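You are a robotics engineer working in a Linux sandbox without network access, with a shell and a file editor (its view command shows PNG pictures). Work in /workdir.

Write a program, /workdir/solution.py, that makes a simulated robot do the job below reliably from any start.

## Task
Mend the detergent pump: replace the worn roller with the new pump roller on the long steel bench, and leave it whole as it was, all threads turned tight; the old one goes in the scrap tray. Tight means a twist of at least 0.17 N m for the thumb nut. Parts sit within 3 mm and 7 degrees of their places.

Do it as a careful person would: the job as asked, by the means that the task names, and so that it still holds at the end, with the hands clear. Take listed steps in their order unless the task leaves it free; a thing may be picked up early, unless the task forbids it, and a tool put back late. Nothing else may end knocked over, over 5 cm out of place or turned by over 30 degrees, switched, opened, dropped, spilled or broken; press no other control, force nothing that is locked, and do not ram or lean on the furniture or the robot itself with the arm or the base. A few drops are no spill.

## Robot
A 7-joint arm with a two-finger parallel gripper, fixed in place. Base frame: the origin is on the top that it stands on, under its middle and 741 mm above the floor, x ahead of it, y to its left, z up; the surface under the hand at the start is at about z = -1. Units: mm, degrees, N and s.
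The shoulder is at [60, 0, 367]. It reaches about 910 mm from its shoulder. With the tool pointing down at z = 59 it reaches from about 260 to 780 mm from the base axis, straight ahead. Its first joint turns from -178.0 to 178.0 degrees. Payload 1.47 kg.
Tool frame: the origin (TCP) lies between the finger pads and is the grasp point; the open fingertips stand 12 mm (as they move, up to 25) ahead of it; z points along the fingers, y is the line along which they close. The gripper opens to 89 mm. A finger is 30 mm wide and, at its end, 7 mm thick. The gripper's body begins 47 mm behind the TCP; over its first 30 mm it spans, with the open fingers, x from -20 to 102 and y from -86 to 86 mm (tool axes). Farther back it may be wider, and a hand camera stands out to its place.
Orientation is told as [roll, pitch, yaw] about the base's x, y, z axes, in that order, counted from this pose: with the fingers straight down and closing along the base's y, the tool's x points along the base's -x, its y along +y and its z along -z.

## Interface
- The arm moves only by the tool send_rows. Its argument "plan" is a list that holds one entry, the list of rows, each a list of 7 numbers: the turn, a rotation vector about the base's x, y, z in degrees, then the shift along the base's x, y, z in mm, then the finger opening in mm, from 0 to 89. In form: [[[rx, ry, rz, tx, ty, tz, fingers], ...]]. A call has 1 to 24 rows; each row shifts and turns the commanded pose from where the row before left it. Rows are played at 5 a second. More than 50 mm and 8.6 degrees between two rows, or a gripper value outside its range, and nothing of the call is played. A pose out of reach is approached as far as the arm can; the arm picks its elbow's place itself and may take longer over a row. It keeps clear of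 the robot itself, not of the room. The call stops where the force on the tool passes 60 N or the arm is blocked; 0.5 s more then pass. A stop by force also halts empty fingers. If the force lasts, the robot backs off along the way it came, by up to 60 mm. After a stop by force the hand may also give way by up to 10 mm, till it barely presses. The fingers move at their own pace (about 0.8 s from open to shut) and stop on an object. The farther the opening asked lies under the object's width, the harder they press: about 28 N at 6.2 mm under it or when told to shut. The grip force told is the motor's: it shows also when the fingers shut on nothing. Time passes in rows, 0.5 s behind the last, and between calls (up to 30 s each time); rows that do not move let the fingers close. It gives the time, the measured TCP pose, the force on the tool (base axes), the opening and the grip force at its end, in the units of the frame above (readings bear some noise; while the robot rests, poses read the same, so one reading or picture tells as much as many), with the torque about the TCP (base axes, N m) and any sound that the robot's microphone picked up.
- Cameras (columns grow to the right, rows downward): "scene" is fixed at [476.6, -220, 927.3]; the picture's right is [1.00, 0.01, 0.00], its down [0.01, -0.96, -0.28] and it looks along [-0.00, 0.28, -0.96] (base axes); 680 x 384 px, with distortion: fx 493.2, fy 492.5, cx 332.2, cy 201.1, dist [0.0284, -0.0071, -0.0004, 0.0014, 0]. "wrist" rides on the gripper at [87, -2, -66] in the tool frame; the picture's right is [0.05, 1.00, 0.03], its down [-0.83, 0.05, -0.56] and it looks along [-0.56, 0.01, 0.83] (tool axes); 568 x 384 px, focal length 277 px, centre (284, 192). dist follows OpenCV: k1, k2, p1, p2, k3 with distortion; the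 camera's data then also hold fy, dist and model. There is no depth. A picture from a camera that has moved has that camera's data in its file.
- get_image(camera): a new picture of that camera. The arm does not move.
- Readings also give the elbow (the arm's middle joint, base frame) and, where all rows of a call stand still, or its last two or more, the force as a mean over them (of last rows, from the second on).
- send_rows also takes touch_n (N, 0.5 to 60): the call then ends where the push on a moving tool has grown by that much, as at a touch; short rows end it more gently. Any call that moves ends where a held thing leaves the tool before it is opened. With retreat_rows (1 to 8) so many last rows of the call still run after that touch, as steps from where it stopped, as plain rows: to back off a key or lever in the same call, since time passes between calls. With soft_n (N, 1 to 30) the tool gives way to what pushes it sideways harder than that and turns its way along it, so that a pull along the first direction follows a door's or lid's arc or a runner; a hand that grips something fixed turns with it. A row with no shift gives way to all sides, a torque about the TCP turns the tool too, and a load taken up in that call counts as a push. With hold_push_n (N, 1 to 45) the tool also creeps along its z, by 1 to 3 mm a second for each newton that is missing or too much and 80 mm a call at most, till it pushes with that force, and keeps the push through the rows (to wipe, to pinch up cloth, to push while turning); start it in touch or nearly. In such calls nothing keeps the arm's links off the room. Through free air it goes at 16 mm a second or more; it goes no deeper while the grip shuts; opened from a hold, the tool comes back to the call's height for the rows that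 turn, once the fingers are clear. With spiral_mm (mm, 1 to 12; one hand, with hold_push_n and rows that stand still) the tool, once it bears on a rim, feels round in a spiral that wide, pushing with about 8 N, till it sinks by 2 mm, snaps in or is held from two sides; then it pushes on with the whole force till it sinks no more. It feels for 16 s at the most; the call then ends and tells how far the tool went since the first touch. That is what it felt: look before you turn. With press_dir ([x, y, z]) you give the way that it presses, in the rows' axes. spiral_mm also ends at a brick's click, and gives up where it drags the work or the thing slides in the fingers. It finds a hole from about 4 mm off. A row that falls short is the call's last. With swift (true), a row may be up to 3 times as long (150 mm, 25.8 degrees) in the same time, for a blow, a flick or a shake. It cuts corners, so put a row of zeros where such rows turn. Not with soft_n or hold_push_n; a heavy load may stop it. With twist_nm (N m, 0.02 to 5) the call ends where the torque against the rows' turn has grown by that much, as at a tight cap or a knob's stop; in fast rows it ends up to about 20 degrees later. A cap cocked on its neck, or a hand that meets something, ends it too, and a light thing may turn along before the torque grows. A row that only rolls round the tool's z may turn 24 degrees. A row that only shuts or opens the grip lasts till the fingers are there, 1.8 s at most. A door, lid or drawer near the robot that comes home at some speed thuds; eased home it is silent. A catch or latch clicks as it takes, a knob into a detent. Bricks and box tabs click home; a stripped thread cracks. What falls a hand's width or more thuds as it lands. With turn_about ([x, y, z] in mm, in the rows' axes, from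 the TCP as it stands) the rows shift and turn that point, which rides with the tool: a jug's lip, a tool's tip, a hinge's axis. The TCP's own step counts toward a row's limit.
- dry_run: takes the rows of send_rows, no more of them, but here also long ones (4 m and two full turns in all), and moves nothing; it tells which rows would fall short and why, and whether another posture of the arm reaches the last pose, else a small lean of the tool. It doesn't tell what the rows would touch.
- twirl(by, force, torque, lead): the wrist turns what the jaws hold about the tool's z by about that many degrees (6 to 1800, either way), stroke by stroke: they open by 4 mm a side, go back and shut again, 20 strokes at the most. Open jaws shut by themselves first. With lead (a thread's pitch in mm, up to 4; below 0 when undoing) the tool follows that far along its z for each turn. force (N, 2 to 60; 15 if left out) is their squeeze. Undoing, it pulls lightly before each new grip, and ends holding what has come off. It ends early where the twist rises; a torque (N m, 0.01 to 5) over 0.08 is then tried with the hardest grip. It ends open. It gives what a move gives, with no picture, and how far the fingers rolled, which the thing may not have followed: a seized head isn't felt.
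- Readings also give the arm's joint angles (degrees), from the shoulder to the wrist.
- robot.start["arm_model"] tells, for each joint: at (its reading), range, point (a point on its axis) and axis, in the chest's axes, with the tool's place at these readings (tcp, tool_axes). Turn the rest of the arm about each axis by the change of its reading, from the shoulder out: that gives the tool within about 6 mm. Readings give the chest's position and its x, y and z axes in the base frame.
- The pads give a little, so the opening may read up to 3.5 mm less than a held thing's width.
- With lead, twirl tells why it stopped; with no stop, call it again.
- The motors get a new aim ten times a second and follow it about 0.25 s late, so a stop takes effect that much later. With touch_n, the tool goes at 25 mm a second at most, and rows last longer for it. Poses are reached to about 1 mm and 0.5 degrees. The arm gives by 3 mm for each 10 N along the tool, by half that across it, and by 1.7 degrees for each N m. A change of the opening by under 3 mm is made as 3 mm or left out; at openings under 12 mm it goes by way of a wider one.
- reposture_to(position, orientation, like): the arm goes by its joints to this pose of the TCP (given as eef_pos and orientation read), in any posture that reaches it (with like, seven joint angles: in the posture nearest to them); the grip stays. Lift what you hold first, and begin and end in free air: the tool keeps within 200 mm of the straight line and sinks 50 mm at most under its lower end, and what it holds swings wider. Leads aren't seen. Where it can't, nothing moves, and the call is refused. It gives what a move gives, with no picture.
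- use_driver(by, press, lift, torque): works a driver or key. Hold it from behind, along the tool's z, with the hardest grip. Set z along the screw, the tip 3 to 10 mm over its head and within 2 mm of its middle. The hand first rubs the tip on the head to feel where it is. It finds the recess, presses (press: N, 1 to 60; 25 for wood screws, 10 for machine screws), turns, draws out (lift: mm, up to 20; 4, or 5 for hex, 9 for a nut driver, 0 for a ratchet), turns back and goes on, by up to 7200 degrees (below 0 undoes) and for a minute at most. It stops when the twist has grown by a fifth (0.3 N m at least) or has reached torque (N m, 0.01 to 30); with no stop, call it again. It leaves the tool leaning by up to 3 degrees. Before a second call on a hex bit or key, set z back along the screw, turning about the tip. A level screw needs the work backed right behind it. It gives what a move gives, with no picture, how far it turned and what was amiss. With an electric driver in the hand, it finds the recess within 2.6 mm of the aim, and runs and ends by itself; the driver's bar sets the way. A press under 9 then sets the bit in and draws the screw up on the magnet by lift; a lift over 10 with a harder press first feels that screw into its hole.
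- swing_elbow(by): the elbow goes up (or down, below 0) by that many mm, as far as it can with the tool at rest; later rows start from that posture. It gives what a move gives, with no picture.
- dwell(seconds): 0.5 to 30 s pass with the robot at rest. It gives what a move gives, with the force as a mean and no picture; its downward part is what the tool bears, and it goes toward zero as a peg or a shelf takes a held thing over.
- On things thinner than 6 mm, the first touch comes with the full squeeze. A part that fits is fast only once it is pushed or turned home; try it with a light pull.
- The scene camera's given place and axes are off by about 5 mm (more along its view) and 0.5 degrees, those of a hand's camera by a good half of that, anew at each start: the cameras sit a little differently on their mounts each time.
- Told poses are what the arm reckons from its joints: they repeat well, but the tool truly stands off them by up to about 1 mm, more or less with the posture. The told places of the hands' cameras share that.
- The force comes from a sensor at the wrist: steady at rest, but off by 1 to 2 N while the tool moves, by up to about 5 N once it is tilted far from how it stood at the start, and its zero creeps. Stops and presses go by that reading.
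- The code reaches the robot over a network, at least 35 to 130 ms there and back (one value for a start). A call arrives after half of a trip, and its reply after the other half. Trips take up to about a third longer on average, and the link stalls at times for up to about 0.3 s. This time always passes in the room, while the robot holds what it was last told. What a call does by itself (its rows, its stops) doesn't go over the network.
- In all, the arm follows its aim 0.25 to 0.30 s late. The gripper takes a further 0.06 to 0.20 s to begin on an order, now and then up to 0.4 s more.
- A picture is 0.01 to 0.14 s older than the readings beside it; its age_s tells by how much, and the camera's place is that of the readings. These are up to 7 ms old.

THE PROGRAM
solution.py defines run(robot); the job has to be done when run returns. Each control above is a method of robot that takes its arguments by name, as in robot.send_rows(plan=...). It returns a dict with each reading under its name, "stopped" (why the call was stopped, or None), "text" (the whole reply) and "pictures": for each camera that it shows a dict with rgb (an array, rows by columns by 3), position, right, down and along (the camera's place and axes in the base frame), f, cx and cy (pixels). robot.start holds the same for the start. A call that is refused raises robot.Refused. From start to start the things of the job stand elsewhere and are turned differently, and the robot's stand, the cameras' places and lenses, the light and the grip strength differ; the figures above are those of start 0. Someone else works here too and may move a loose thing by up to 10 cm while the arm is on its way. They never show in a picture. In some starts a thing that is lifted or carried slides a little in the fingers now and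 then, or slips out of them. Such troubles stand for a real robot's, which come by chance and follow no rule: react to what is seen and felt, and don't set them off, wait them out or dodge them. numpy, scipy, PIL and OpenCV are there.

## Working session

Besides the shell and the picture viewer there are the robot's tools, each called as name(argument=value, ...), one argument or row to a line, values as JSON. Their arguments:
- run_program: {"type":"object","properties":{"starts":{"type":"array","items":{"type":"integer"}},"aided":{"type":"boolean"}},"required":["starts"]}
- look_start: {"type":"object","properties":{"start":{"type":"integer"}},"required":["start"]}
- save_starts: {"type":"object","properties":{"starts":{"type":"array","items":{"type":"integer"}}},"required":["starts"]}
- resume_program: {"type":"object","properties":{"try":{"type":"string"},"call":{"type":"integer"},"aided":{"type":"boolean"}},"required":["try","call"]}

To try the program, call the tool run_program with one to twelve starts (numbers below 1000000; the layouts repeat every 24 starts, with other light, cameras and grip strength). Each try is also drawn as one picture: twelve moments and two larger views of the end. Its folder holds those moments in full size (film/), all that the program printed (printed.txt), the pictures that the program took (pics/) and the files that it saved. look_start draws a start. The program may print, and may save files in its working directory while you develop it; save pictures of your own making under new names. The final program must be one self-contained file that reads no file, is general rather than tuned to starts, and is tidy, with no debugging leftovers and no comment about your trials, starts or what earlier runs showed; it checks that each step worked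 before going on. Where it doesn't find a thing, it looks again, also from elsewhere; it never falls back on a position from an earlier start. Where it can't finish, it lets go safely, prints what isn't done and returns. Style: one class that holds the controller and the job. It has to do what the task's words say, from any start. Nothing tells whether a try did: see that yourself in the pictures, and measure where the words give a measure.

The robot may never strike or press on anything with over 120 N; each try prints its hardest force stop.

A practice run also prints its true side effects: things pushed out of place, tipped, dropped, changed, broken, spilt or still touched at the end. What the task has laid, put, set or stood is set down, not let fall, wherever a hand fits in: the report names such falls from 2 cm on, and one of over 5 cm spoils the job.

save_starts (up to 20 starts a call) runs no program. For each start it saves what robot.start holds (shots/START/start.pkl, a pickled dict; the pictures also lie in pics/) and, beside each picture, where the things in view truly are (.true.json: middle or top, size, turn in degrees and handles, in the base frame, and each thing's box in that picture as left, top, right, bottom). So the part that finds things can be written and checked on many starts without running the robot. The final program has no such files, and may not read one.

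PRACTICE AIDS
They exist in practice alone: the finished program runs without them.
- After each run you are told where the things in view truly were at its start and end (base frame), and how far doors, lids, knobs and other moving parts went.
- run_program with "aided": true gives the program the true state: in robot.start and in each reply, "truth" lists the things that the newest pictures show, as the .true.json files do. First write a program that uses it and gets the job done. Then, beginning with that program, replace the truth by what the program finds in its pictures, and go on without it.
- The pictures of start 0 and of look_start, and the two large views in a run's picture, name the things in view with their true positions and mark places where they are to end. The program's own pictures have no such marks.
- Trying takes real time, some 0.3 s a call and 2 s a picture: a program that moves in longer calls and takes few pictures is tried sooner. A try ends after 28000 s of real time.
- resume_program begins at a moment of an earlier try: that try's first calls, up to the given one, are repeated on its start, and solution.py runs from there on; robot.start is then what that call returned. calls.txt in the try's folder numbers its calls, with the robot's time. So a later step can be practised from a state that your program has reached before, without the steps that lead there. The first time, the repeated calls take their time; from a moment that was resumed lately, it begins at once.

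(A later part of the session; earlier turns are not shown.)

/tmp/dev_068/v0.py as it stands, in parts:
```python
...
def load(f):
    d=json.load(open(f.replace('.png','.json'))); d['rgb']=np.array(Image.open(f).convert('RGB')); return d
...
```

run_program(
  starts=[168000,168002,168003,168004,168005,168007,168009,168010,168013,168014,168017,168021],
)

```text
start 168000: the program ran to its end; ended at 774 s after 500 calls; force stops 0; side effects: none; picture: runs/070_start168000/film.png
truly, at the start (base frame, mm): pump roller middle [280.0, 119.0, 10.0], turned 138.0 degrees; pump roller middle [493.0, 58.0, 56.0], turned -22.0 degrees; pump roller middle [487.0, 97.0, 56.0], turned -22.0 degrees; roller retainer middle [481.0, 81.0, 76.0], turned -22.0 degrees; pump cover middle [479.0, 76.0, 75.0], turned -22.0 degrees; thumb nut middle [424.0, 98.0, 102.0], turned 1.0 degrees; thumb nut middle [534.0, 54.0, 102.0], turned 7.0 degrees; worn roller middle [456.0, 73.0, 56.0], turned -22.0 degrees; scrap tray top [629.0, 10.0, 3.0], turned -10.0 degrees; ice cream tap middle [76.0, 299.0, 71.0], turned -14.0 degrees; draw lever middle [241.0, 302.0, 31.0], turned -4.0 degrees; draw lever middle [210.0, 385.0, 31.0], turned 19.0 degrees; draw lever middle [202.0, 217.0, 31.0], turned -11.0 degrees; pivot pin middle [280.0, 246.0, 5.0], turned -104.0 degrees; leaflet middle [136.0, 548.0, 131.0], turned -14.0 degrees; leaflet middle [541.0, 307.0, 131.0], turned -14.0 degrees
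truly, at the end (base frame, mm): pump roller middle [456.0, 72.0, 56.0], turned 129.0 degrees; pump roller middle [493.0, 58.0, 56.0], turned -21.0 degrees; pump roller middle [487.0, 97.0, 56.0], turned -21.0 degrees; roller retainer middle [481.0, 81.0, 76.0], turned -21.0 degrees; pump cover middle [479.0, 77.0, 75.0], turned -21.0 degrees; thumb nut middle [424.0, 97.0, 101.0], turned -106.0 degrees; thumb nut middle [534.0, 54.0, 101.0], turned -72.0 degrees; worn roller middle [630.0, 9.0, 14.0], turned 0.0 degrees; scrap tray top [629.0, 10.0, 3.0], turned -10.0 degrees; detergent pump middle [475.0, 66.0, 49.0], turned -21.0 degrees; scrap tray middle [629.0, 10.0, 13.0], turned -10.0 degrees; leaflet middle [541.0, 307.0, 131.0], turned -14.0 degrees; pizza box left back ear middle [742.0, 20.0, 0.0], turned to 0.0 degrees (shut 90.0, open 0.0); pizza box left side middle [716.0, -85.0, 0.0], turned to 0.0 degrees (shut 90.0, open 0.0); pizza box left lid wing middle [775.0, 121.0, 0.0], turned to 0.0 degrees (shut 90.0, open 0.0); pizza box left front ear middle [691.0, -191.0, 0.0], turned to 0.0 degrees (shut 90.0, open 0.0)
truly, parts that move: pizza box left back ear turns from 90 (shut) to 0 (open) degrees: 0 at the start, 0 to 0 on the way, 0 at the end; pizza box left side turns from 90 (shut) to 0 (open) degrees: 0 at the start, 0 to 0 on the way, 0 at the end; pizza box left lid wing turns from 90 (shut) to 0 (open) degrees: 0 at the start, 0 to 0 on the way, 0 at the end; pizza box left front ear turns from 90 (shut) to 0 (open) degrees: 0 at the start, 0 to 0 on the way, 0 at the end; pizza box lid turns from 90 (shut) to 0 (open) degrees: 0 at the start, 0 to 0 on the way, 0 at the end; pizza box front wall turns from 90 (shut) to 0 (open) degrees: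 -0 at the start, -0 to -0 on the way, -0 at the end; pizza box back wall turns from 90 (shut) to 0 (open) degrees: -0 at the start, -0 to -0 on the way, -0 at the end

start 168002: the program ran to its end; ended at 797 s after 517 calls; force stops 0; side effects: none; picture: runs/070_start168002/film.png
truly, at the start (base frame, mm): pump roller middle [247.0, -476.0, 58.0], turned -73.0 degrees; pump roller middle [259.0, -515.0, 58.0], turned -73.0 degrees; pump roller middle [194.0, -405.0, 10.0], turned 38.0 degrees; roller retainer middle [270.0, -490.0, 78.0], turned -73.0 degrees; pump cover middle [264.0, -492.0, 77.0], turned -73.0 degrees; thumb nut middle [246.0, -433.0, 105.0], turned 148.0 degrees; thumb nut middle [282.0, -551.0, 104.0], turned -73.0 degrees; worn roller middle [287.0, -485.0, 58.0], turned -73.0 degrees; scrap tray top [239.0, -670.0, 2.0], turned -90.0 degrees; draw lever middle [376.0, -198.0, 30.0], turned -80.0 degrees; draw lever middle [245.0, -218.0, 30.0], turned -90.0 degrees; pivot pin middle [334.0, -261.0, 5.0], turned -175.0 degrees; ice cream tap middle [320.0, -51.0, 69.0], turned -85.0 degrees; draw lever middle [439.0, -217.0, 30.0], turned -103.0 degrees; leaflet middle [474.0, -490.0, 131.0], turned -85.0 degrees; drip tray middle [178.0, -63.0, 8.0], turned -85.0 degrees
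truly, at the end (base frame, mm): pump roller middle [246.0, -476.0, 58.0], turned -73.0 degrees; pump roller middle [258.0, -515.0, 58.0], turned -73.0 degrees; pump roller middle [286.0, -485.0, 58.0], turned 61.0 degrees; roller retainer middle [269.0, -490.0, 78.0], turned -73.0 degrees; pump cover middle [263.0, -492.0, 77.0], turned -73.0 degrees; thumb nut middle [246.0, -433.0, 104.0], turned 177.0 degrees; thumb nut middle [281.0, -550.0, 104.0], turned -50.0 degrees; worn roller middle [240.0, -672.0, 14.0], turned -86.0 degrees; scrap tray top [239.0, -671.0, 2.0], turned -90.0 degrees; detergent pump middle [253.0, -495.0, 50.0], turned -73.0 degrees; leaflet middle [474.0, -490.0, 131.0], turned -85.0 degrees; scrap tray middle [239.0, -671.0, 12.0], turned -90.0 degrees; tumbler middle [36.0, -590.0, 44.0], turned 105.0 degrees; pizza box left back ear middle [264.0, -771.0, 0.0], turned to 0.0 degrees (shut 90.0, open 0.0); pizza box left lid wing middle [371.0, -771.0, 0.0], turned to 0.0 degrees (shut 90.0, open 0.0); pizza box left side middle [157.0, -779.0, 0.0], turned to 0.0 degrees (shut 90.0, open 0.0)
truly, parts that move: pizza box left back ear turns from 90 (shut) to 0 (open) degrees: 0 at the start, 0 to 0 on the way, 0 at the end; pizza box left side turns from 90 (shut) to 0 (open) degrees: 0 at the start, 0 to 0 on the way, 0 at the end; pizza box left front ear turns from 90 (shut) to 0 (open) degrees: 0 at the start, 0 to 0 on the way, 0 at the end; pizza box left lid wing turns from 90 (shut) to 0 (open) degrees: 0 at the start, 0 to 0 on the way, 0 at the end; pizza box back wall turns from 90 (shut) to 0 (open) degrees: -0 at the start, -0 to -0 on the way, -0 at the end

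start 168003: the program ran to its end; ended at 765 s after 492 calls; force stops 0; side effects: none; picture: runs/070_start168003/film.png
truly, at the start (base frame, mm): pump roller middle [154.0, 572.0, 57.0], turned 46.0 degrees; pump roller middle [240.0, 428.0, 10.0], turned 179.0 degrees; pump roller middle [143.0, 612.0, 57.0], turned 46.0 degrees; roller retainer middle [156.0, 599.0, 78.0], turned 46.0 degrees; pump cover middle [160.0, 595.0, 77.0], turned 46.0 degrees; thumb nut middle [117.0, 551.0, 105.0], turned -94.0 degrees; thumb nut middle [203.0, 639.0, 105.0], turned 108.0 degrees; worn roller middle [183.0, 602.0, 57.0], turned 46.0 degrees; scrap tray top [246.0, 731.0, 2.0], turned -171.0 degrees
truly, at the end (base frame, mm): pump roller middle [155.0, 573.0, 57.0], turned 45.0 degrees; pump roller middle [183.0, 603.0, 57.0], turned 170.0 degrees; pump roller middle [143.0, 613.0, 57.0], turned 46.0 degrees; roller retainer middle [156.0, 601.0, 78.0], turned 46.0 degrees; pump cover middle [160.0, 596.0, 77.0], turned 46.0 degrees; thumb nut middle [118.0, 551.0, 104.0], turned 107.0 degrees; thumb nut middle [203.0, 641.0, 104.0], turned 78.0 degrees; worn roller middle [248.0, 730.0, 14.0], turned 88.0 degrees; scrap tray top [247.0, 731.0, 2.0], turned -171.0 degrees; detergent pump middle [168.0, 588.0, 50.0], turned 46.0 degrees; leaflet middle [-3.0, 707.0, 130.0], turned 55.0 degrees; scrap tray middle [247.0, 731.0, 12.0], turned -171.0 degrees; pizza box left back ear middle [338.0, 790.0, -1.0], turned to 0.0 degrees (shut 90.0, open 0.0); pizza box left lid wing middle [255.0, 858.0, -1.0], turned to 0.0 degrees (shut 90.0, open 0.0); pizza box left side middle [426.0, 728.0, -1.0], turned to 0.0 degrees (shut 90.0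, open 0.0); pivot pin middle [-41.0, 442.0, 4.0], turned -35.0 degrees
truly, parts that move: pizza box left front ear turns from 90 (shut) to 0 (open) degrees: 0 at the start, 0 to 0 on the way, 0 at the end; pizza box left side turns from 90 (shut) to 0 (open) degrees: 0 at the start, 0 to 0 on the way, 0 at the end; pizza box left back ear turns from 90 (shut) to 0 (open) degrees: 0 at the start, 0 to 0 on the way, 0 at the end; pizza box left lid wing turns from 90 (shut) to 0 (open) degrees: 0 at the start, 0 to 0 on the way, 0 at the end; pizza box front wall turns from 90 (shut) to 0 (open) degrees: -0 at the start, -0 to -0 on the way, -0 at the end; pizza box back wall turns from 90 (shut) to 0 (open) degrees: -0 at the start, -0 to -0 on the way, -0 at the end; pizza box lid turns from 90 (shut) to 0 (open) degrees: 0 at the start, 0 to 0 on the way, 0 at the end

start 168004: the program ran to its end; ended at 879 s after 556 calls; force stops 0; side effects: none; picture: runs/070_start168004/film.png
truly, at the start (base frame, mm): pump roller middle [107.0, 446.0, 49.0], turned 73.0 degrees; pump roller middle [54.0, 285.0, 4.0], turned 69.0 degrees; pump roller middle [80.0, 474.0, 49.0], turned 73.0 degrees; roller retainer middle [96.0, 470.0, 68.0], turned 73.0 degrees; pump cover middle [102.0, 468.0, 67.0], turned 73.0 degrees; thumb nut middle [85.0, 413.0, 92.0], turned 73.0 degrees; thumb nut middle [118.0, 523.0, 94.0], turned -76.0 degrees; worn roller middle [118.0, 483.0, 49.0], turned 73.0 degrees; scrap tray top [147.0, 603.0, -3.0], turned -127.0 degrees; carbon cartridge middle [257.0, 388.0, 106.0], turned -75.0 degrees; detergent pump middle [111.0, 465.0, 41.0], turned 73.0 degrees; pizza box left front ear middle [421.0, 563.0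, -6.0], turned to 0.0 degrees (shut 90.0, open 0.0)
truly, at the end (base frame, mm): pump roller middle [108.0, 444.0, 49.0], turned 74.0 degrees; pump roller middle [119.0, 481.0, 49.0], turned 20.0 degrees; pump roller middle [81.0, 472.0, 49.0], turned 74.0 degrees; roller retainer middle [97.0, 468.0, 68.0], turned 74.0 degrees; pump cover middle [104.0, 466.0, 67.0], turned 74.0 degrees; thumb nut middle [87.0, 411.0, 92.0], turned 147.0 degrees; thumb nut middle [119.0, 521.0, 92.0], turned -42.0 degrees; worn roller middle [148.0, 604.0, 8.0], turned 71.0 degrees; scrap tray top [147.0, 603.0, -3.0], turned -127.0 degrees; carbon cartridge middle [257.0, 388.0, 106.0], turned -75.0 degrees; detergent pump middle [113.0, 463.0, 41.0], turned 74.0 degrees; leaflet middle [-98.0, 595.0, 125.0], turned 56.0 degrees; scrap tray middle [147.0, 603.0, 7.0], turned -127.0 degrees; pizza box left back ear middle [241.0, 684.0, -6.0], turned to 0.0 degrees (shut 90.0, open 0.0); pizza box left lid wing middle [157.0, 750.0, -6.0], turned to 0.0 degrees (shut 90.0, open 0.0); pizza box left side middle [330.0, 624.0, -6.0], turned to 0.0 degrees (shut 90.0, open 0.0)
truly, parts that move: pizza box left front ear turns from 90 (shut) to 0 (open) degrees: 0 at the start, 0 to 0 on the way, 0 at the end; pizza box left side turns from 90 (shut) to 0 (open) degrees: 0 at the start, 0 to 0 on the way, 0 at the end; pizza box left back ear turns from 90 (shut) to 0 (open) degrees: 0 at the start, 0 to 0 on the way, 0 at the end; pizza box left lid wing turns from 90 (shut) to 0 (open) degrees: 0 at the start, 0 to 0 on the way, 0 at the end; pizza box back wall turns from 90 (shut) to 0 (open) degrees: -0 at the start, -0 to -0 on the way, -0 at the end; pizza box lid turns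 from 90 (shut) to 0 (open) degrees: 0 at the start, 0 to 0 on the way, 0 at the end

start 168005: the program ran to its end; ended at 873 s after 541 calls; force stops 0; side effects: none; picture: runs/070_start168005/film.png
truly, at the start (base frame, mm): pump roller middle [299.0, -552.0, 51.0], turned -73.0 degrees; pump roller middle [311.0, -591.0, 51.0], turned -73.0 degrees; pump roller middle [236.0, -408.0, 3.0], turned 74.0 degrees; roller retainer middle [322.0, -566.0, 71.0], turned -73.0 degrees; pump cover middle [316.0, -568.0, 70.0], turned -73.0 degrees; thumb nut middle [299.0, -509.0, 99.0], turned -128.0 degrees; thumb nut middle [334.0, -627.0, 98.0], turned -73.0 degrees; worn roller middle [339.0, -561.0, 51.0], turned -73.0 degrees; scrap tray top [261.0, -721.0, -5.0], turned -96.0 degrees; kitchen roll middle [45.0, -432.0, 106.0], turned -136.0 degrees; dish soap bottle middle [34.0, -595.0, 121.0], turned -59.0 degrees
truly, at the end (base frame, mm): pump roller middle [299.0, -552.0, 51.0], turned -73.0 degrees; pump roller middle [312.0, -592.0, 51.0], turned -72.0 degrees; pump roller middle [340.0, -562.0, 51.0], turned 13.0 degrees; roller retainer middle [323.0, -567.0, 71.0], turned -73.0 degrees; pump cover middle [317.0, -569.0, 70.0], turned -73.0 degrees; thumb nut middle [299.0, -509.0, 98.0], turned 176.0 degrees; thumb nut middle [334.0, -627.0, 98.0], turned -72.0 degrees; worn roller middle [263.0, -726.0, 7.0], turned -73.0 degrees; scrap tray top [261.0, -721.0, -5.0], turned -96.0 degrees; detergent pump middle [306.0, -571.0, 43.0], turned -73.0 degrees; leaflet middle [513.0, -526.0, 124.0], turned -78.0 degrees; scrap tray middle [261.0, -721.0, 5.0], turned -96.0 degrees; dish soap bottle middle [34.0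, -595.0, 121.0], turned -59.0 degrees; kitchen roll middle [45.0, -432.0, 106.0], turned -136.0 degrees; pizza box left back ear middle [341.0, -831.0, -7.0], turned to 0.0 degrees (shut 90.0, open 0.0); pizza box left lid wing middle [447.0, -817.0, -7.0], turned to 0.0 degrees (shut 90.0, open 0.0)
truly, parts that move: pizza box left back ear turns from 90 (shut) to 0 (open) degrees: 0 at the start, 0 to 0 on the way, 0 at the end; pizza box left lid wing turns from 90 (shut) to 0 (open) degrees: 0 at the start, 0 to 0 on the way, 0 at the end; pizza box left side turns from 90 (shut) to 0 (open) degrees: 0 at the start, 0 to 0 on the way, 0 at the end; pizza box back wall turns from 90 (shut) to 0 (open) degrees: -0 at the start, -0 to -0 on the way, -0 at the end

start 168007: the program ran to its end; ended at 796 s after 499 calls; force stops 0; side effects: none; picture: runs/070_start168007/film.png
truly, at the start (base frame, mm): pump roller middle [516.0, -336.0, 49.0], turned -65.0 degrees; pump roller middle [288.0, -305.0, 3.0], turned 138.0 degrees; pump roller middle [556.0, -340.0, 49.0], turned -65.0 degrees; roller retainer middle [540.0, -347.0, 69.0], turned -65.0 degrees; pump cover middle [535.0, -350.0, 68.0], turned -65.0 degrees; thumb nut middle [509.0, -295.0, 96.0], turned 138.0 degrees; thumb nut middle [560.0, -404.0, 96.0], turned -168.0 degrees; worn roller middle [533.0, -373.0, 49.0], turned -65.0 degrees; scrap tray top [624.0, -483.0, -5.0], turned 54.0 degrees; draw lever middle [390.0, -108.0, 23.0], turned -68.0 degrees; pivot pin middle [470.0, -104.0, -2.0], turned -137.0 degrees; detergent pump middle [525.0, -354.0, 42.0], turned -65.0 degrees; draw lever middle [446.0, -53.0, 23.0], turned -69.0 degrees; leaflet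 middle [712.0, -210.0, 124.0], turned -49.0 degrees; draw lever middle [506.0, -15.0, 23.0], turned -58.0 degrees
truly, at the end (base frame, mm): pump roller middle [515.0, -336.0, 49.0], turned -65.0 degrees; pump roller middle [533.0, -373.0, 49.0], turned 118.0 degrees; pump roller middle [556.0, -340.0, 49.0], turned -65.0 degrees; roller retainer middle [539.0, -348.0, 69.0], turned -65.0 degrees; pump cover middle [535.0, -349.0, 68.0], turned -65.0 degrees; thumb nut middle [509.0, -295.0, 95.0], turned -80.0 degrees; thumb nut middle [560.0, -404.0, 95.0], turned -30.0 degrees; worn roller middle [629.0, -487.0, 7.0], turned -31.0 degrees; scrap tray top [624.0, -483.0, -5.0], turned 54.0 degrees; detergent pump middle [525.0, -354.0, 42.0], turned -65.0 degrees; scrap tray middle [624.0, -483.0, 5.0], turned 54.0 degrees; leaflet middle [712.0, -210.0, 124.0], turned -49.0 degrees; pizza box left back ear middle [711.0, -560.0, -8.0], turned to 0.0 degrees (shut 90.0, open 0.0); pizza box left side middle [630.0, -631.0, -8.0], turned to 0.0 degrees (shut 90.0, open 0.0); pizza box left lid wing middle [797.0, -497.0, -8.0], turned to 0.0 degrees (shut 90.0, open 0.0); pivot pin middle [470.0, -104.0, -2.0], turned -137.0 degrees
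truly, parts that move: pizza box left back ear turns from 90 (shut) to 0 (open) degrees: 0 at the start, 0 to 0 on the way, 0 at the end; pizza box left side turns from 90 (shut) to 0 (open) degrees: 0 at the start, 0 to 0 on the way, 0 at the end; pizza box left lid wing turns from 90 (shut) to 0 (open) degrees: 0 at the start, 0 to 0 on the way, 0 at the end; pizza box left front ear turns from 90 (shut) to 0 (open) degrees: 0 at the start, 0 to 0 on the way, 0 at the end; pizza box front wall turns from 90 (shut) to 0 (open) degrees: -0 at the start, -0 to -0 on the way, -0 at the end; pizza box back wall turns from 90 (shut) to 0 (open) degrees: -0 at the start, -0 to -0 on the way, -0 at the end

start 168009: the program ran to its end; ended at 875 s after 561 calls; force stops 0; side effects: none; picture: runs/070_start168009/film.png
truly, at the start (base frame, mm): pump roller middle [112.0, 618.0, 58.0], turned 56.0 degrees; pump roller middle [61.0, 716.0, 11.0], turned 156.0 degrees; pump roller middle [93.0, 655.0, 58.0], turned 56.0 degrees; roller retainer middle [108.0, 645.0, 79.0], turned 56.0 degrees; pump cover middle [113.0, 642.0, 78.0], turned 56.0 degrees; thumb nut middle [79.0, 590.0, 105.0], turned 56.0 degrees; thumb nut middle [147.0, 693.0, 107.0], turned 169.0 degrees; worn roller middle [135.0, 652.0, 58.0], turned 57.0 degrees; scrap tray top [234.0, 766.0, 3.0], turned 69.0 degrees; pivot pin middle [-90.0, 495.0, 5.0], turned -31.0 degrees
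truly, at the end (base frame, mm): pump roller middle [113.0, 618.0, 58.0], turned 57.0 degrees; pump roller middle [135.0, 652.0, 58.0], turned 67.0 degrees; pump roller middle [94.0, 655.0, 58.0], turned 57.0 degrees; roller retainer middle [109.0, 645.0, 79.0], turned 57.0 degrees; pump cover middle [114.0, 641.0, 78.0], turned 57.0 degrees; thumb nut middle [80.0, 590.0, 105.0], turned 36.0 degrees; thumb nut middle [148.0, 693.0, 105.0], turned 52.0 degrees; worn roller middle [241.0, 780.0, 15.0], turned 65.0 degrees; scrap tray top [234.0, 766.0, 3.0], turned 69.0 degrees; detergent pump middle [123.0, 635.0, 51.0], turned 57.0 degrees; leaflet middle [-69.0, 763.0, 131.0], turned 59.0 degrees; scrap tray middle [234.0, 766.0, 13.0], turned 69.0 degrees; pizza box left back ear middle [265.0, 868.0, 0.0], turned to 0.0 degrees (shut 90.0, open 0.0); pivot pin middle [-90.0, 495.0, 5.0], turned -31.0 degrees; pizza box left side middle [357.0, 812.0, 0.0], turned to 0.0 degrees (shut 90.0, open 0.0); pizza box left lid wing middle [178.0, 931.0, 0.0], turned to 0.0 degrees (shut 90.0, open 0.0)
truly, parts that move: pizza box left back ear turns from 90 (shut) to 0 (open) degrees: 0 at the start, 0 to 0 on the way, 0 at the end; pizza box left lid wing turns from 90 (shut) to 0 (open) degrees: 0 at the start, 0 to 0 on the way, 0 at the end; pizza box left side turns from 90 (shut) to 0 (open) degrees: 0 at the start, 0 to 0 on the way, 0 at the end; pizza box left front ear turns from 90 (shut) to 0 (open) degrees: 0 at the start, 0 to 0 on the way, 0 at the end; pizza box back wall turns from 90 (shut) to 0 (open) degrees: -0 at the start, -0 to -0 on the way, -0 at the end; pizza box front wall turns from 90 (shut) to 0 (open) degrees: -0 at the start, -0 to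 -0 on the way, -0 at the end

start 168010: the program ran to its end; ended at 824 s after 525 calls; force stops 0; side effects: none; picture: runs/070_start168010/film.png
truly, at the start (base frame, mm): pump roller middle [212.0, 457.0, 50.0], turned 50.0 degrees; pump roller middle [114.0, 370.0, 2.0], turned -103.0 degrees; pump roller middle [198.0, 496.0, 50.0], turned 50.0 degrees; roller retainer middle [211.0, 485.0, 70.0], turned 50.0 degrees; pump cover middle [216.0, 481.0, 69.0], turned 50.0 degrees; thumb nut middle [177.0, 434.0, 98.0], turned -33.0 degrees; thumb nut middle [255.0, 528.0, 98.0], turned 34.0 degrees; worn roller middle [238.0, 489.0, 50.0], turned 50.0 degrees; scrap tray top [262.0, 625.0, -6.0], turned 71.0 degrees; detergent pump middle [224.0, 474.0, 42.0], turned 50.0 degrees; leaflet middle [30.0, 644.0, 123.0], turned 47.0 degrees; carbon cartridge middle [298.0, 283.0, 103.0], turned -17.0 degrees; scrap tray middle [262.0, 625.0, 4.0], turned 71.0 degrees; pivot pin middle [-31.0, 375.0, -3.0], turned -40.0 degrees; draw lever middle [-15.0, 291.0, 22.0], turned 77.0 degrees; draw lever middle [-94.0, 367.0, 22.0], turned 66.0 degrees
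truly, at the end (base frame, mm): pump roller middle [214.0, 459.0, 50.0], turned 46.0 degrees; pump roller middle [242.0, 488.0, 50.0], turned 85.0 degrees; pump roller middle [202.0, 498.0, 50.0], turned 47.0 degrees; roller retainer middle [215.0, 486.0, 70.0], turned 47.0 degrees; pump cover middle [220.0, 481.0, 69.0], turned 47.0 degrees; thumb nut middle [177.0, 437.0, 96.0], turned -37.0 degrees; thumb nut middle [262.0, 526.0, 96.0], turned 41.0 degrees; worn roller middle [263.0, 625.0, 6.0], turned 72.0 degrees; scrap tray top [262.0, 624.0, -6.0], turned 71.0 degrees; detergent pump middle [227.0, 474.0, 42.0], turned 47.0 degrees; carbon cartridge middle [298.0, 283.0, 103.0], turned -17.0 degrees; scrap tray middle [262.0, 624.0, 4.0], turned 71.0 degrees; leaflet middle [30.0, 644.0, 123.0], turned 47.0 degrees; pizza box left back ear middle [378.0, 680.0, -8.0], turned to 0.0 degrees (shut 90.0, open 0.0); pizza box left side middle [457.0, 608.0, -8.0], turned to 0.0 degrees (shut 90.0, open 0.0); pizza box left lid wing middle [306.0, 759.0, -8.0], turned to 0.0 degrees (shut 90.0, open 0.0)
truly, parts that move: pizza box left back ear turns from 90 (shut) to 0 (open) degrees: 0 at the start, 0 to 0 on the way, 0 at the end; pizza box left front ear turns from 90 (shut) to 0 (open) degrees: 0 at the start, 0 to 0 on the way, 0 at the end; pizza box left side turns from 90 (shut) to 0 (open) degrees: 0 at the start, 0 to 0 on the way, 0 at the end; pizza box left lid wing turns from 90 (shut) to 0 (open) degrees: 0 at the start, 0 to 0 on the way, 0 at the end; pizza box back wall turns from 90 (shut) to 0 (open) degrees: -0 at the start, -0 to -0 on the way, -0 at the end

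start 168013: the program ran to its end; ended at 916 s after 576 calls; force stops 0; side effects: none; picture: runs/070_start168013/film.png
truly, at the start (base frame, mm): pump roller middle [220.0, 470.0, 48.0], turned 52.0 degrees; pump roller middle [152.0, 293.0, 4.0], turned -73.0 degrees; pump roller middle [206.0, 506.0, 48.0], turned 52.0 degrees; roller retainer middle [219.0, 496.0, 67.0], turned 52.0 degrees; pump cover middle [223.0, 492.0, 66.0], turned 52.0 degrees; thumb nut middle [188.0, 447.0, 93.0], turned -22.0 degrees; thumb nut middle [259.0, 538.0, 92.0], turned 52.0 degrees; worn roller middle [244.0, 501.0, 48.0], turned 52.0 degrees; scrap tray top [302.0, 624.0, -3.0], turned 40.0 degrees; pivot pin middle [-53.0, 433.0, -1.0], turned -44.0 degrees; draw lever middle [-40.0, 325.0, 25.0], turned 39.0 degrees; draw lever middle [-79.0, 377.0, 25.0], turned 44.0 degrees; carbon cartridge middle [336.0, 306.0, 106.0], turned -121.0 degrees; detergent pump middle [231.0, 486.0, 41.0], turned 52.0 degrees; leaflet middle [62.0, 663.0, 125.0], turned 44.0 degrees; ice cream tap middle [-186.0, 279.0, 60.0], turned 45.0 degrees
truly, at the end (base frame, mm): pump roller middle [220.0, 470.0, 48.0], turned 53.0 degrees; pump roller middle [243.0, 500.0, 48.0], turned -73.0 degrees; pump roller middle [205.0, 505.0, 48.0], turned 53.0 degrees; roller retainer middle [218.0, 495.0, 67.0], turned 52.0 degrees; pump cover middle [222.0, 492.0, 66.0], turned 52.0 degrees; thumb nut middle [187.0, 446.0, 92.0], turned 120.0 degrees; thumb nut middle [257.0, 537.0, 92.0], turned 110.0 degrees; worn roller middle [302.0, 626.0, 8.0], turned 49.0 degrees; scrap tray top [302.0, 624.0, -3.0], turned 40.0 degrees; detergent pump middle [230.0,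 485.0, 41.0], turned 53.0 degrees; carbon cartridge middle [336.0, 306.0, 106.0], turned -121.0 degrees; leaflet middle [62.0, 663.0, 125.0], turned 44.0 degrees; scrap tray middle [302.0, 624.0, 7.0], turned 40.0 degrees; pizza box left back ear middle [412.0, 677.0, -6.0], turned to 0.0 degrees (shut 90.0, open 0.0); pizza box left side middle [486.0, 599.0, -6.0], turned to 0.0 degrees (shut 90.0, open 0.0); pizza box left lid wing middle [344.0, 760.0, -6.0], turned to 0.0 degrees (shut 90.0, open 0.0)
truly, parts that move: pizza box left back ear turns from 90 (shut) to 0 (open) degrees: 0 at the start, 0 to 0 on the way, 0 at the end; pizza box left side turns from 90 (shut) to 0 (open) degrees: 0 at the start, 0 to 0 on the way, 0 at the end; pizza box left front ear turns from 90 (shut) to 0 (open) degrees: 0 at the start, 0 to 0 on the way, 0 at the end; pizza box left lid wing turns from 90 (shut) to 0 (open) degrees: 0 at the start, 0 to 0 on the way, 0 at the end; pizza box back wall turns from 90 (shut) to 0 (open) degrees: -0 at the start, -0 to -0 on the way, -0 at the end; pizza box lid turns from 90 (shut) to 0 (open) degrees: 0 at the start, 0 to 0 on the way, 0 at the end; pizza box front wall turns from 90 (shut) to 0 (open) degrees: -0 at the start, -0 to -0 on the way, -0 at the end

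start 168014: the program ran to its end; ended at 760 s after 507 calls; force stops 0; side effects: none; picture: runs/070_start168014/film.png
truly, at the start (base frame, mm): pump roller middle [262.0, 386.0, 48.0], turned 19.0 degrees; pump roller middle [299.0, 399.0, 48.0], turned 19.0 degrees; pump roller middle [171.0, 305.0, 4.0], turned 52.0 degrees; roller retainer middle [275.0, 408.0, 68.0], turned 19.0 degrees; pump cover middle [277.0, 403.0, 67.0], turned 19.0 degrees; thumb nut middle [222.0, 384.0, 93.0], turned -52.0 degrees; thumb nut middle [332.0, 422.0, 94.0], turned 117.0 degrees; worn roller middle [269.0, 424.0, 48.0], turned 19.0 degrees; scrap tray top [408.0, 498.0, -4.0], turned 37.0 degrees; carbon cartridge middle [452.0, 287.0, 105.0], turned -82.0 degrees; soda crystals tub middle [341.0, 155.0, 48.0], turned -66.0 degrees; detergent pump middle [280.0, 393.0, 41.0], turned 19.0 degrees; pizza box left front ear middle [636.0, 363.0, -6.0], turned to 0.0 degrees (shut 90.0, open 0.0); scrap tray middle [408.0, 498.0, 6.0], turned 37.0 degrees
truly, at the end (base frame, mm): pump roller middle [262.0, 386.0, 48.0], turned 19.0 degrees; pump roller middle [298.0, 398.0, 48.0], turned 19.0 degrees; pump roller middle [269.0, 424.0, 48.0], turned 52.0 degrees; roller retainer middle [274.0, 408.0, 68.0], turned 19.0 degrees; pump cover middle [276.0, 403.0, 67.0], turned 19.0 degrees; thumb nut middle [222.0, 383.0, 92.0], turned 1.0 degrees; thumb nut middle [331.0, 422.0, 92.0], turned -69.0 degrees; worn roller middle [409.0, 500.0, 8.0], turned 35.0 degrees; scrap tray top [408.0, 498.0, -4.0], turned 37.0 degrees; carbon cartridge middle [452.0, 287.0, 105.0], turned -82.0 degrees; detergent pump middle [280.0, 393.0, 41.0],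 turned 19.0 degrees; leaflet middle [174.0, 601.0, 125.0], turned 32.0 degrees; scrap tray middle [408.0, 498.0, 6.0], turned 37.0 degrees; soda crystals tub middle [341.0, 155.0, 48.0], turned -66.0 degrees; pizza box left back ear middle [520.0, 546.0, -6.0], turned to 0.0 degrees (shut 90.0, open 0.0); pizza box left side middle [577.0, 455.0, -6.0], turned to 0.0 degrees (shut 90.0, open 0.0)
truly, parts that move: pizza box left front ear turns from 90 (shut) to 0 (open) degrees: 0 at the start, 0 to 0 on the way, 0 at the end; pizza box left side turns from 90 (shut) to 0 (open) degrees: 0 at the start, 0 to 0 on the way, 0 at the end; pizza box left back ear turns from 90 (shut) to 0 (open) degrees: 0 at the start, 0 to 0 on the way, 0 at the end; pizza box left lid wing turns from 90 (shut) to 0 (open) degrees: 0 at the start, 0 to 0 on the way, 0 at the end; pizza box back wall turns from 90 (shut) to 0 (open) degrees: -0 at the start, -0 to -0 on the way, -0 at the end

start 168017: the program ran to its end; ended at 866 s after 554 calls; force stops 0; side effects: none; picture: runs/070_start168017/film.png
truly, at the start (base frame, mm): pump roller middle [245.0, 473.0, 56.0], turned 56.0 degrees; pump roller middle [268.0, 507.0, 56.0], turned 56.0 degrees; pump roller middle [397.0, 473.0, 9.0], turned -102.0 degrees; roller retainer middle [242.0, 500.0, 76.0], turned 56.0 degrees; pump cover middle [247.0, 496.0, 75.0], turned 56.0 degrees; thumb nut middle [212.0, 446.0, 103.0], turned 121.0 degrees; thumb nut middle [281.0, 547.0, 102.0], turned 56.0 degrees; worn roller middle [227.0, 510.0, 56.0], turned 56.0 degrees; scrap tray top [327.0, 634.0, 1.0], turned 35.0 degrees; leaflet middle [80.0, 672.0, 130.0], turned 44.0 degrees; detergent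 pump middle [255.0, 490.0, 48.0], turned 56.0 degrees; pivot pin middle [-9.0, 418.0, 4.0], turned -46.0 degrees; dish soap bottle middle [279.0, 242.0, 127.0], turned 69.0 degrees; carbon cartridge middle [401.0, 341.0, 110.0], turned -23.0 degrees; draw lever middle [-60.0, 385.0, 29.0], turned 44.0 degrees; draw lever middle [-14.0, 322.0, 29.0], turned 31.0 degrees
truly, at the end (base frame, mm): pump roller middle [245.0, 473.0, 56.0], turned 55.0 degrees; pump roller middle [269.0, 507.0, 56.0], turned 55.0 degrees; pump roller middle [228.0, 510.0, 56.0], turned -92.0 degrees; roller retainer middle [242.0, 500.0, 76.0], turned 55.0 degrees; pump cover middle [248.0, 496.0, 75.0], turned 55.0 degrees; thumb nut middle [212.0, 446.0, 102.0], turned 33.0 degrees; thumb nut middle [282.0, 547.0, 102.0], turned 122.0 degrees; worn roller middle [329.0, 635.0, 13.0], turned 38.0 degrees; scrap tray top [327.0, 634.0, 1.0], turned 35.0 degrees; detergent pump middle [256.0, 490.0, 48.0], turned 55.0 degrees; carbon cartridge middle [401.0, 341.0, 110.0], turned -23.0 degrees; leaflet middle [80.0, 672.0, 130.0], turned 44.0 degrees; scrap tray middle [327.0, 634.0, 11.0], turned 35.0 degrees; sediment cartridge middle [524.0, 443.0, 110.0], turned -77.0 degrees; dish soap bottle middle [279.0, 242.0, 127.0], turned 69.0 degrees; pizza box left back ear middle [430.0, 687.0, -1.0], turned to 0.0 degrees (shut 90.0, open 0.0)
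truly, parts that move: pizza box left front ear turns from 90 (shut) to 0 (open) degrees: 0 at the start, 0 to 0 on the way, 0 at the end; pizza box left side turns from 90 (shut) to 0 (open) degrees: 0 at the start, 0 to 0 on the way, 0 at the end; pizza box left back ear turns from 90 (shut) to 0 (open) degrees: 0 at the start, 0 to 0 on the way, 0 at the end; pizza box left lid wing turns from 90 (shut) to 0 (open) degrees: 0 at the start, 0 to 0 on the way, 0 at the end; pizza box back wall turns from 90 (shut) to 0 (open) degrees: -0 at the start, -0 to -0 on the way, -0 at the end; pizza box lid turns from 90 (shut) to 0 (open) degrees: 0 at the start, 0 to 0 on the way, 0 at the end

start 168021: the program ran to its end; ended at 972 s after 626 calls; force stops 0; side effects: none; picture: runs/070_start168021/film.png
truly, at the start (base frame, mm): pump roller middle [136.0, 292.0, 10.0], turned -85.0 degrees; pump roller middle [185.0, 480.0, 55.0], turned 46.0 degrees; pump roller middle [146.0, 490.0, 55.0], turned 46.0 degrees; roller retainer middle [159.0, 478.0, 75.0], turned 46.0 degrees; pump cover middle [163.0, 474.0, 74.0], turned 46.0 degrees; thumb nut middle [122.0, 431.0, 100.0], turned 46.0 degrees; thumb nut middle [204.0, 517.0, 100.0], turned 46.0 degrees; worn roller middle [157.0, 452.0, 55.0], turned 46.0 degrees; scrap tray top [297.0, 551.0, 2.0], turned -104.0 degrees; carbon cartridge middle [306.0, 353.0, 111.0], turned 157.0 degrees; detergent pump middle [171.0, 467.0, 48.0], turned 46.0 degrees; scrap tray middle [297.0, 551.0, 12.0], turned -104.0 degrees
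truly, at the end (base frame, mm): pump roller middle [148.0, 442.0, 55.0], turned -84.0 degrees; pump roller middle [174.0, 471.0, 55.0], turned 48.0 degrees; pump roller middle [136.0, 480.0, 55.0], turned 48.0 degrees; roller retainer middle [148.0, 468.0, 75.0], turned 48.0 degrees; pump cover middle [152.0, 465.0, 74.0], turned 48.0 degrees; thumb nut middle [112.0, 420.0, 100.0], turned -125.0 degrees; thumb nut middle [192.0, 508.0, 100.0], turned 65.0 degrees; worn roller middle [297.0, 552.0, 14.0], turned 67.0 degrees; scrap tray top [297.0, 551.0, 2.0], turned -104.0 degrees; carbon cartridge middle [306.0, 353.0, 111.0], turned 157.0 degrees; detergent pump middle [160.0, 457.0, 48.0], turned 48.0 degrees; leaflet middle [6.0, 602.0, 131.0], turned 50.0 degrees; scrap tray middle [297.0, 551.0, 12.0], turned -104.0 degrees; pizza box left back ear middle [327.0, 675.0, 0.0], turned to 0.0 degrees (shut 90.0, open 0.0); pizza box left side middle [407.0, 604.0, 0.0], turned to 0.0 degrees (shut 90.0, open 0.0); pizza box left lid wing middle [252.0, 751.0, 0.0], turned to 0.0 degrees (shut 90.0, open 0.0)
truly, parts that move: pizza box left back ear turns from 90 (shut) to 0 (open) degrees: 0 at the start, 0 to 0 on the way, 0 at the end; pizza box left side turns from 90 (shut) to 0 (open) degrees: 0 at the start, 0 to 0 on the way, 0 at the end; pizza box left front ear turns from 90 (shut) to 0 (open) degrees: 0 at the start, 0 to 0 on the way, 0 at the end; pizza box left lid wing turns from 90 (shut) to 0 (open) degrees: 0 at the start, 0 to 0 on the way, 0 at the end; pizza box front wall turns from 90 (shut) to 0 (open) degrees: -0 at the start, -0 to -0 on the way, -0 at the end
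```

```bash
cd /workdir && md5sum solution.py /tmp/solution_068.py && cat runs/070_*/printed.txt | wc -c && python3 - <<'E'
from PIL import Image
import glob,json,numpy as np
W=Image.new('RGB',(1920,810))
for i,r in enumerate(sorted(glob.glob('runs/070_*'))):
    f=sorted(glob.glob(r+'/film/*'))
    f=[x for x in f if x.split('/')[-1][0].isdigit()] or f
    W.paste(Image.open(f[-1]).convert('RGB').resize((480,270)),(i%4*480,i//4*270))
W.save('dev/a.png')
r='runs/070_start168021'
out=[]
for f in sorted(glob.glob(r+'/pics/*wrist.json'),key=lambda f:int(f.split('/')[-1].split('_')[0]))[15:]:
    d=json.load(open(f)); s=json.load(open(r+'/pics/000_wrist.json'))
    A0=np.array([s['right'],s['down'],s['along']]); A=np.array([d['right'],d['down'],d['along']])
    p=np.array(d['position'])-A.T@A0@np.diag([-1,1,-1.])@np.array([87,-1,-66.])
    if np.hypot(p[0]-160,p[1]-470)<90 and p[2]<200: out.append(f.split('/')[-1][:3]+str(p.round().astype(int).tolist()))
print(' '.join(out))
E
```

```text
5a89753f9f076eee34cf6c2a993dedd7  solution.py
5a89753f9f076eee34cf6c2a993dedd7  /tmp/solution_068.py
0
057[166, 473, 151] 061[165, 473, 151] 064[164, 474, 150] 068[164, 474, 151] 077[204, 516, 150] 134[205, 517, 138] 149[120, 430, 150] 201[122, 430, 137] 215[160, 473, 146] 223[160, 473, 121] 237[160, 472, 137] 244[161, 473, 99] 257[136, 446, 147] 261[155, 450, 137] 269[155, 450, 80] 302[155, 450, 152] 309[155, 451, 108] 314[156, 450, 152] 322[155, 451, 108] 325[155, 451, 108] 332[154, 450, 136] 350[161, 472, 148] 357[161, 472, 104] 363[161, 472, 149] 370[161, 472, 104] 373[161, 472, 104] 403[161, 472, 149] 412[152, 466, 149] 419[152, 465, 105] 424[152, 466, 149] 432[150, 464, 98] 434[150, 464, 98] 440[152, 465, 136] 473[152, 465, 146] 494[110, 423, 161] 507[111, 422, 155] 596[192, 506, 161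] 610[191, 507, 154]
```

View /workdir/dev/a.png

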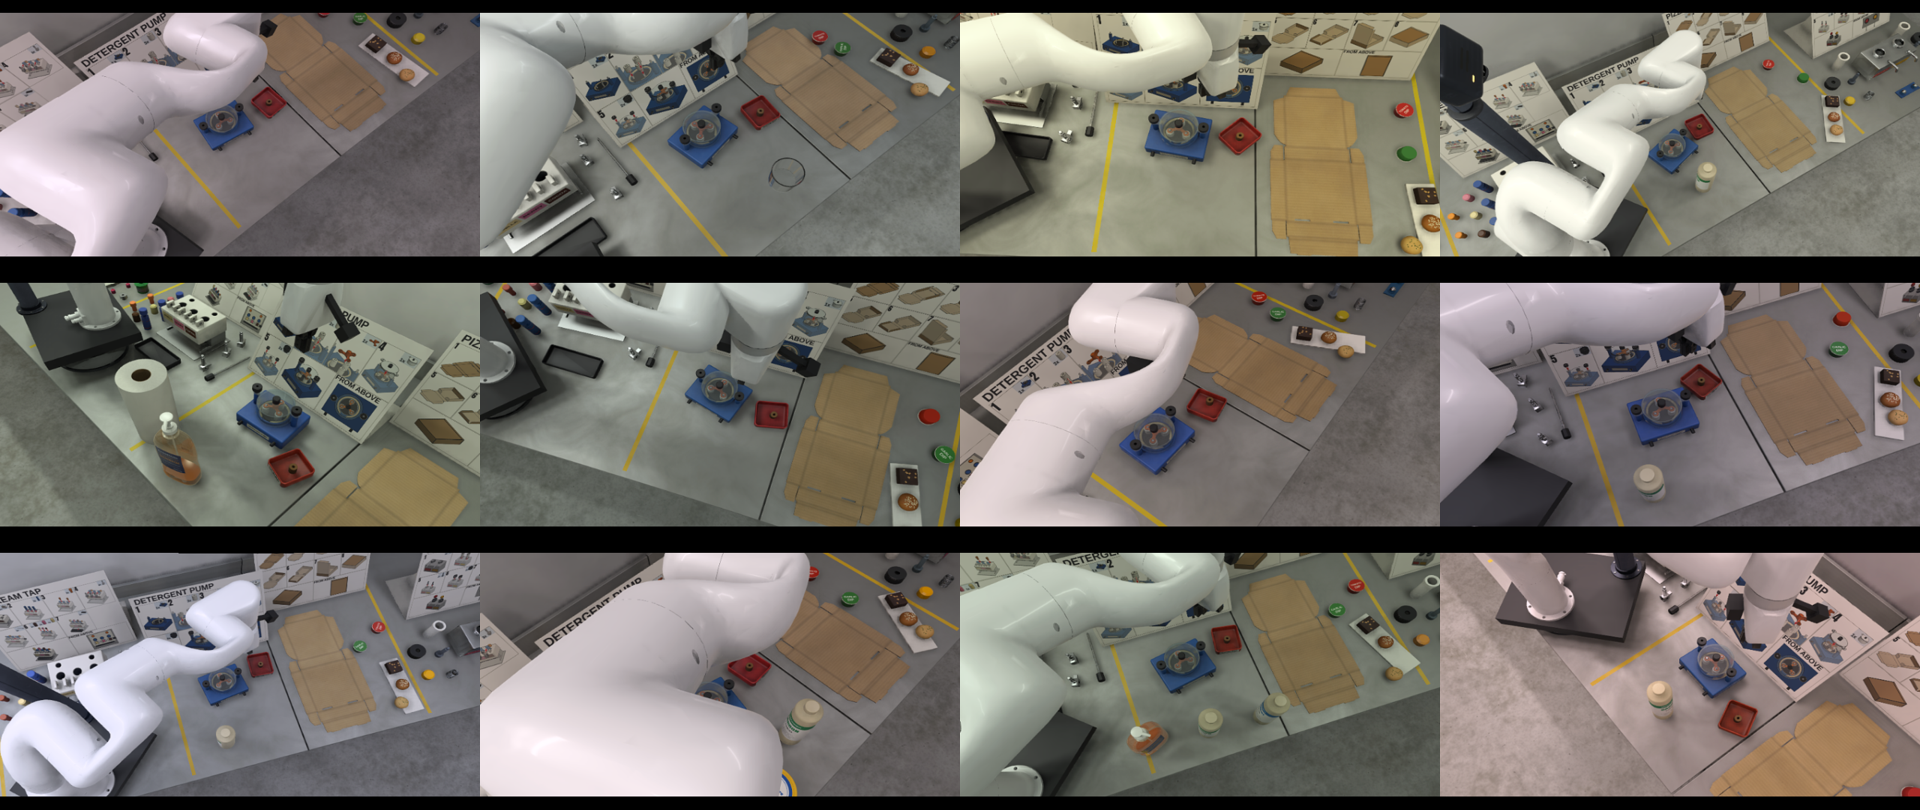

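```bash
cd /workdir && md5sum solution.py /tmp/solution_068.py && python3 -m py_compile solution.py && grep -c "^class " solution.py && grep -n "print(\|open(\|truth\|TEST\|savez" solution.py; tail -4 solution.py
```

```text
5a89753f9f076eee34cf6c2a993dedd7  solution.py
5a89753f9f076eee34cf6c2a993dedd7  /tmp/solution_068.py
1
1761:                print(f"Stopped, as {trouble}. Not done: {', '.join(left[0] for left in steps[done:])}.")
1766:            print(f"The hand is not clear, as {trouble}.")


def run(robot):
    PumpRepair(robot).run()
```

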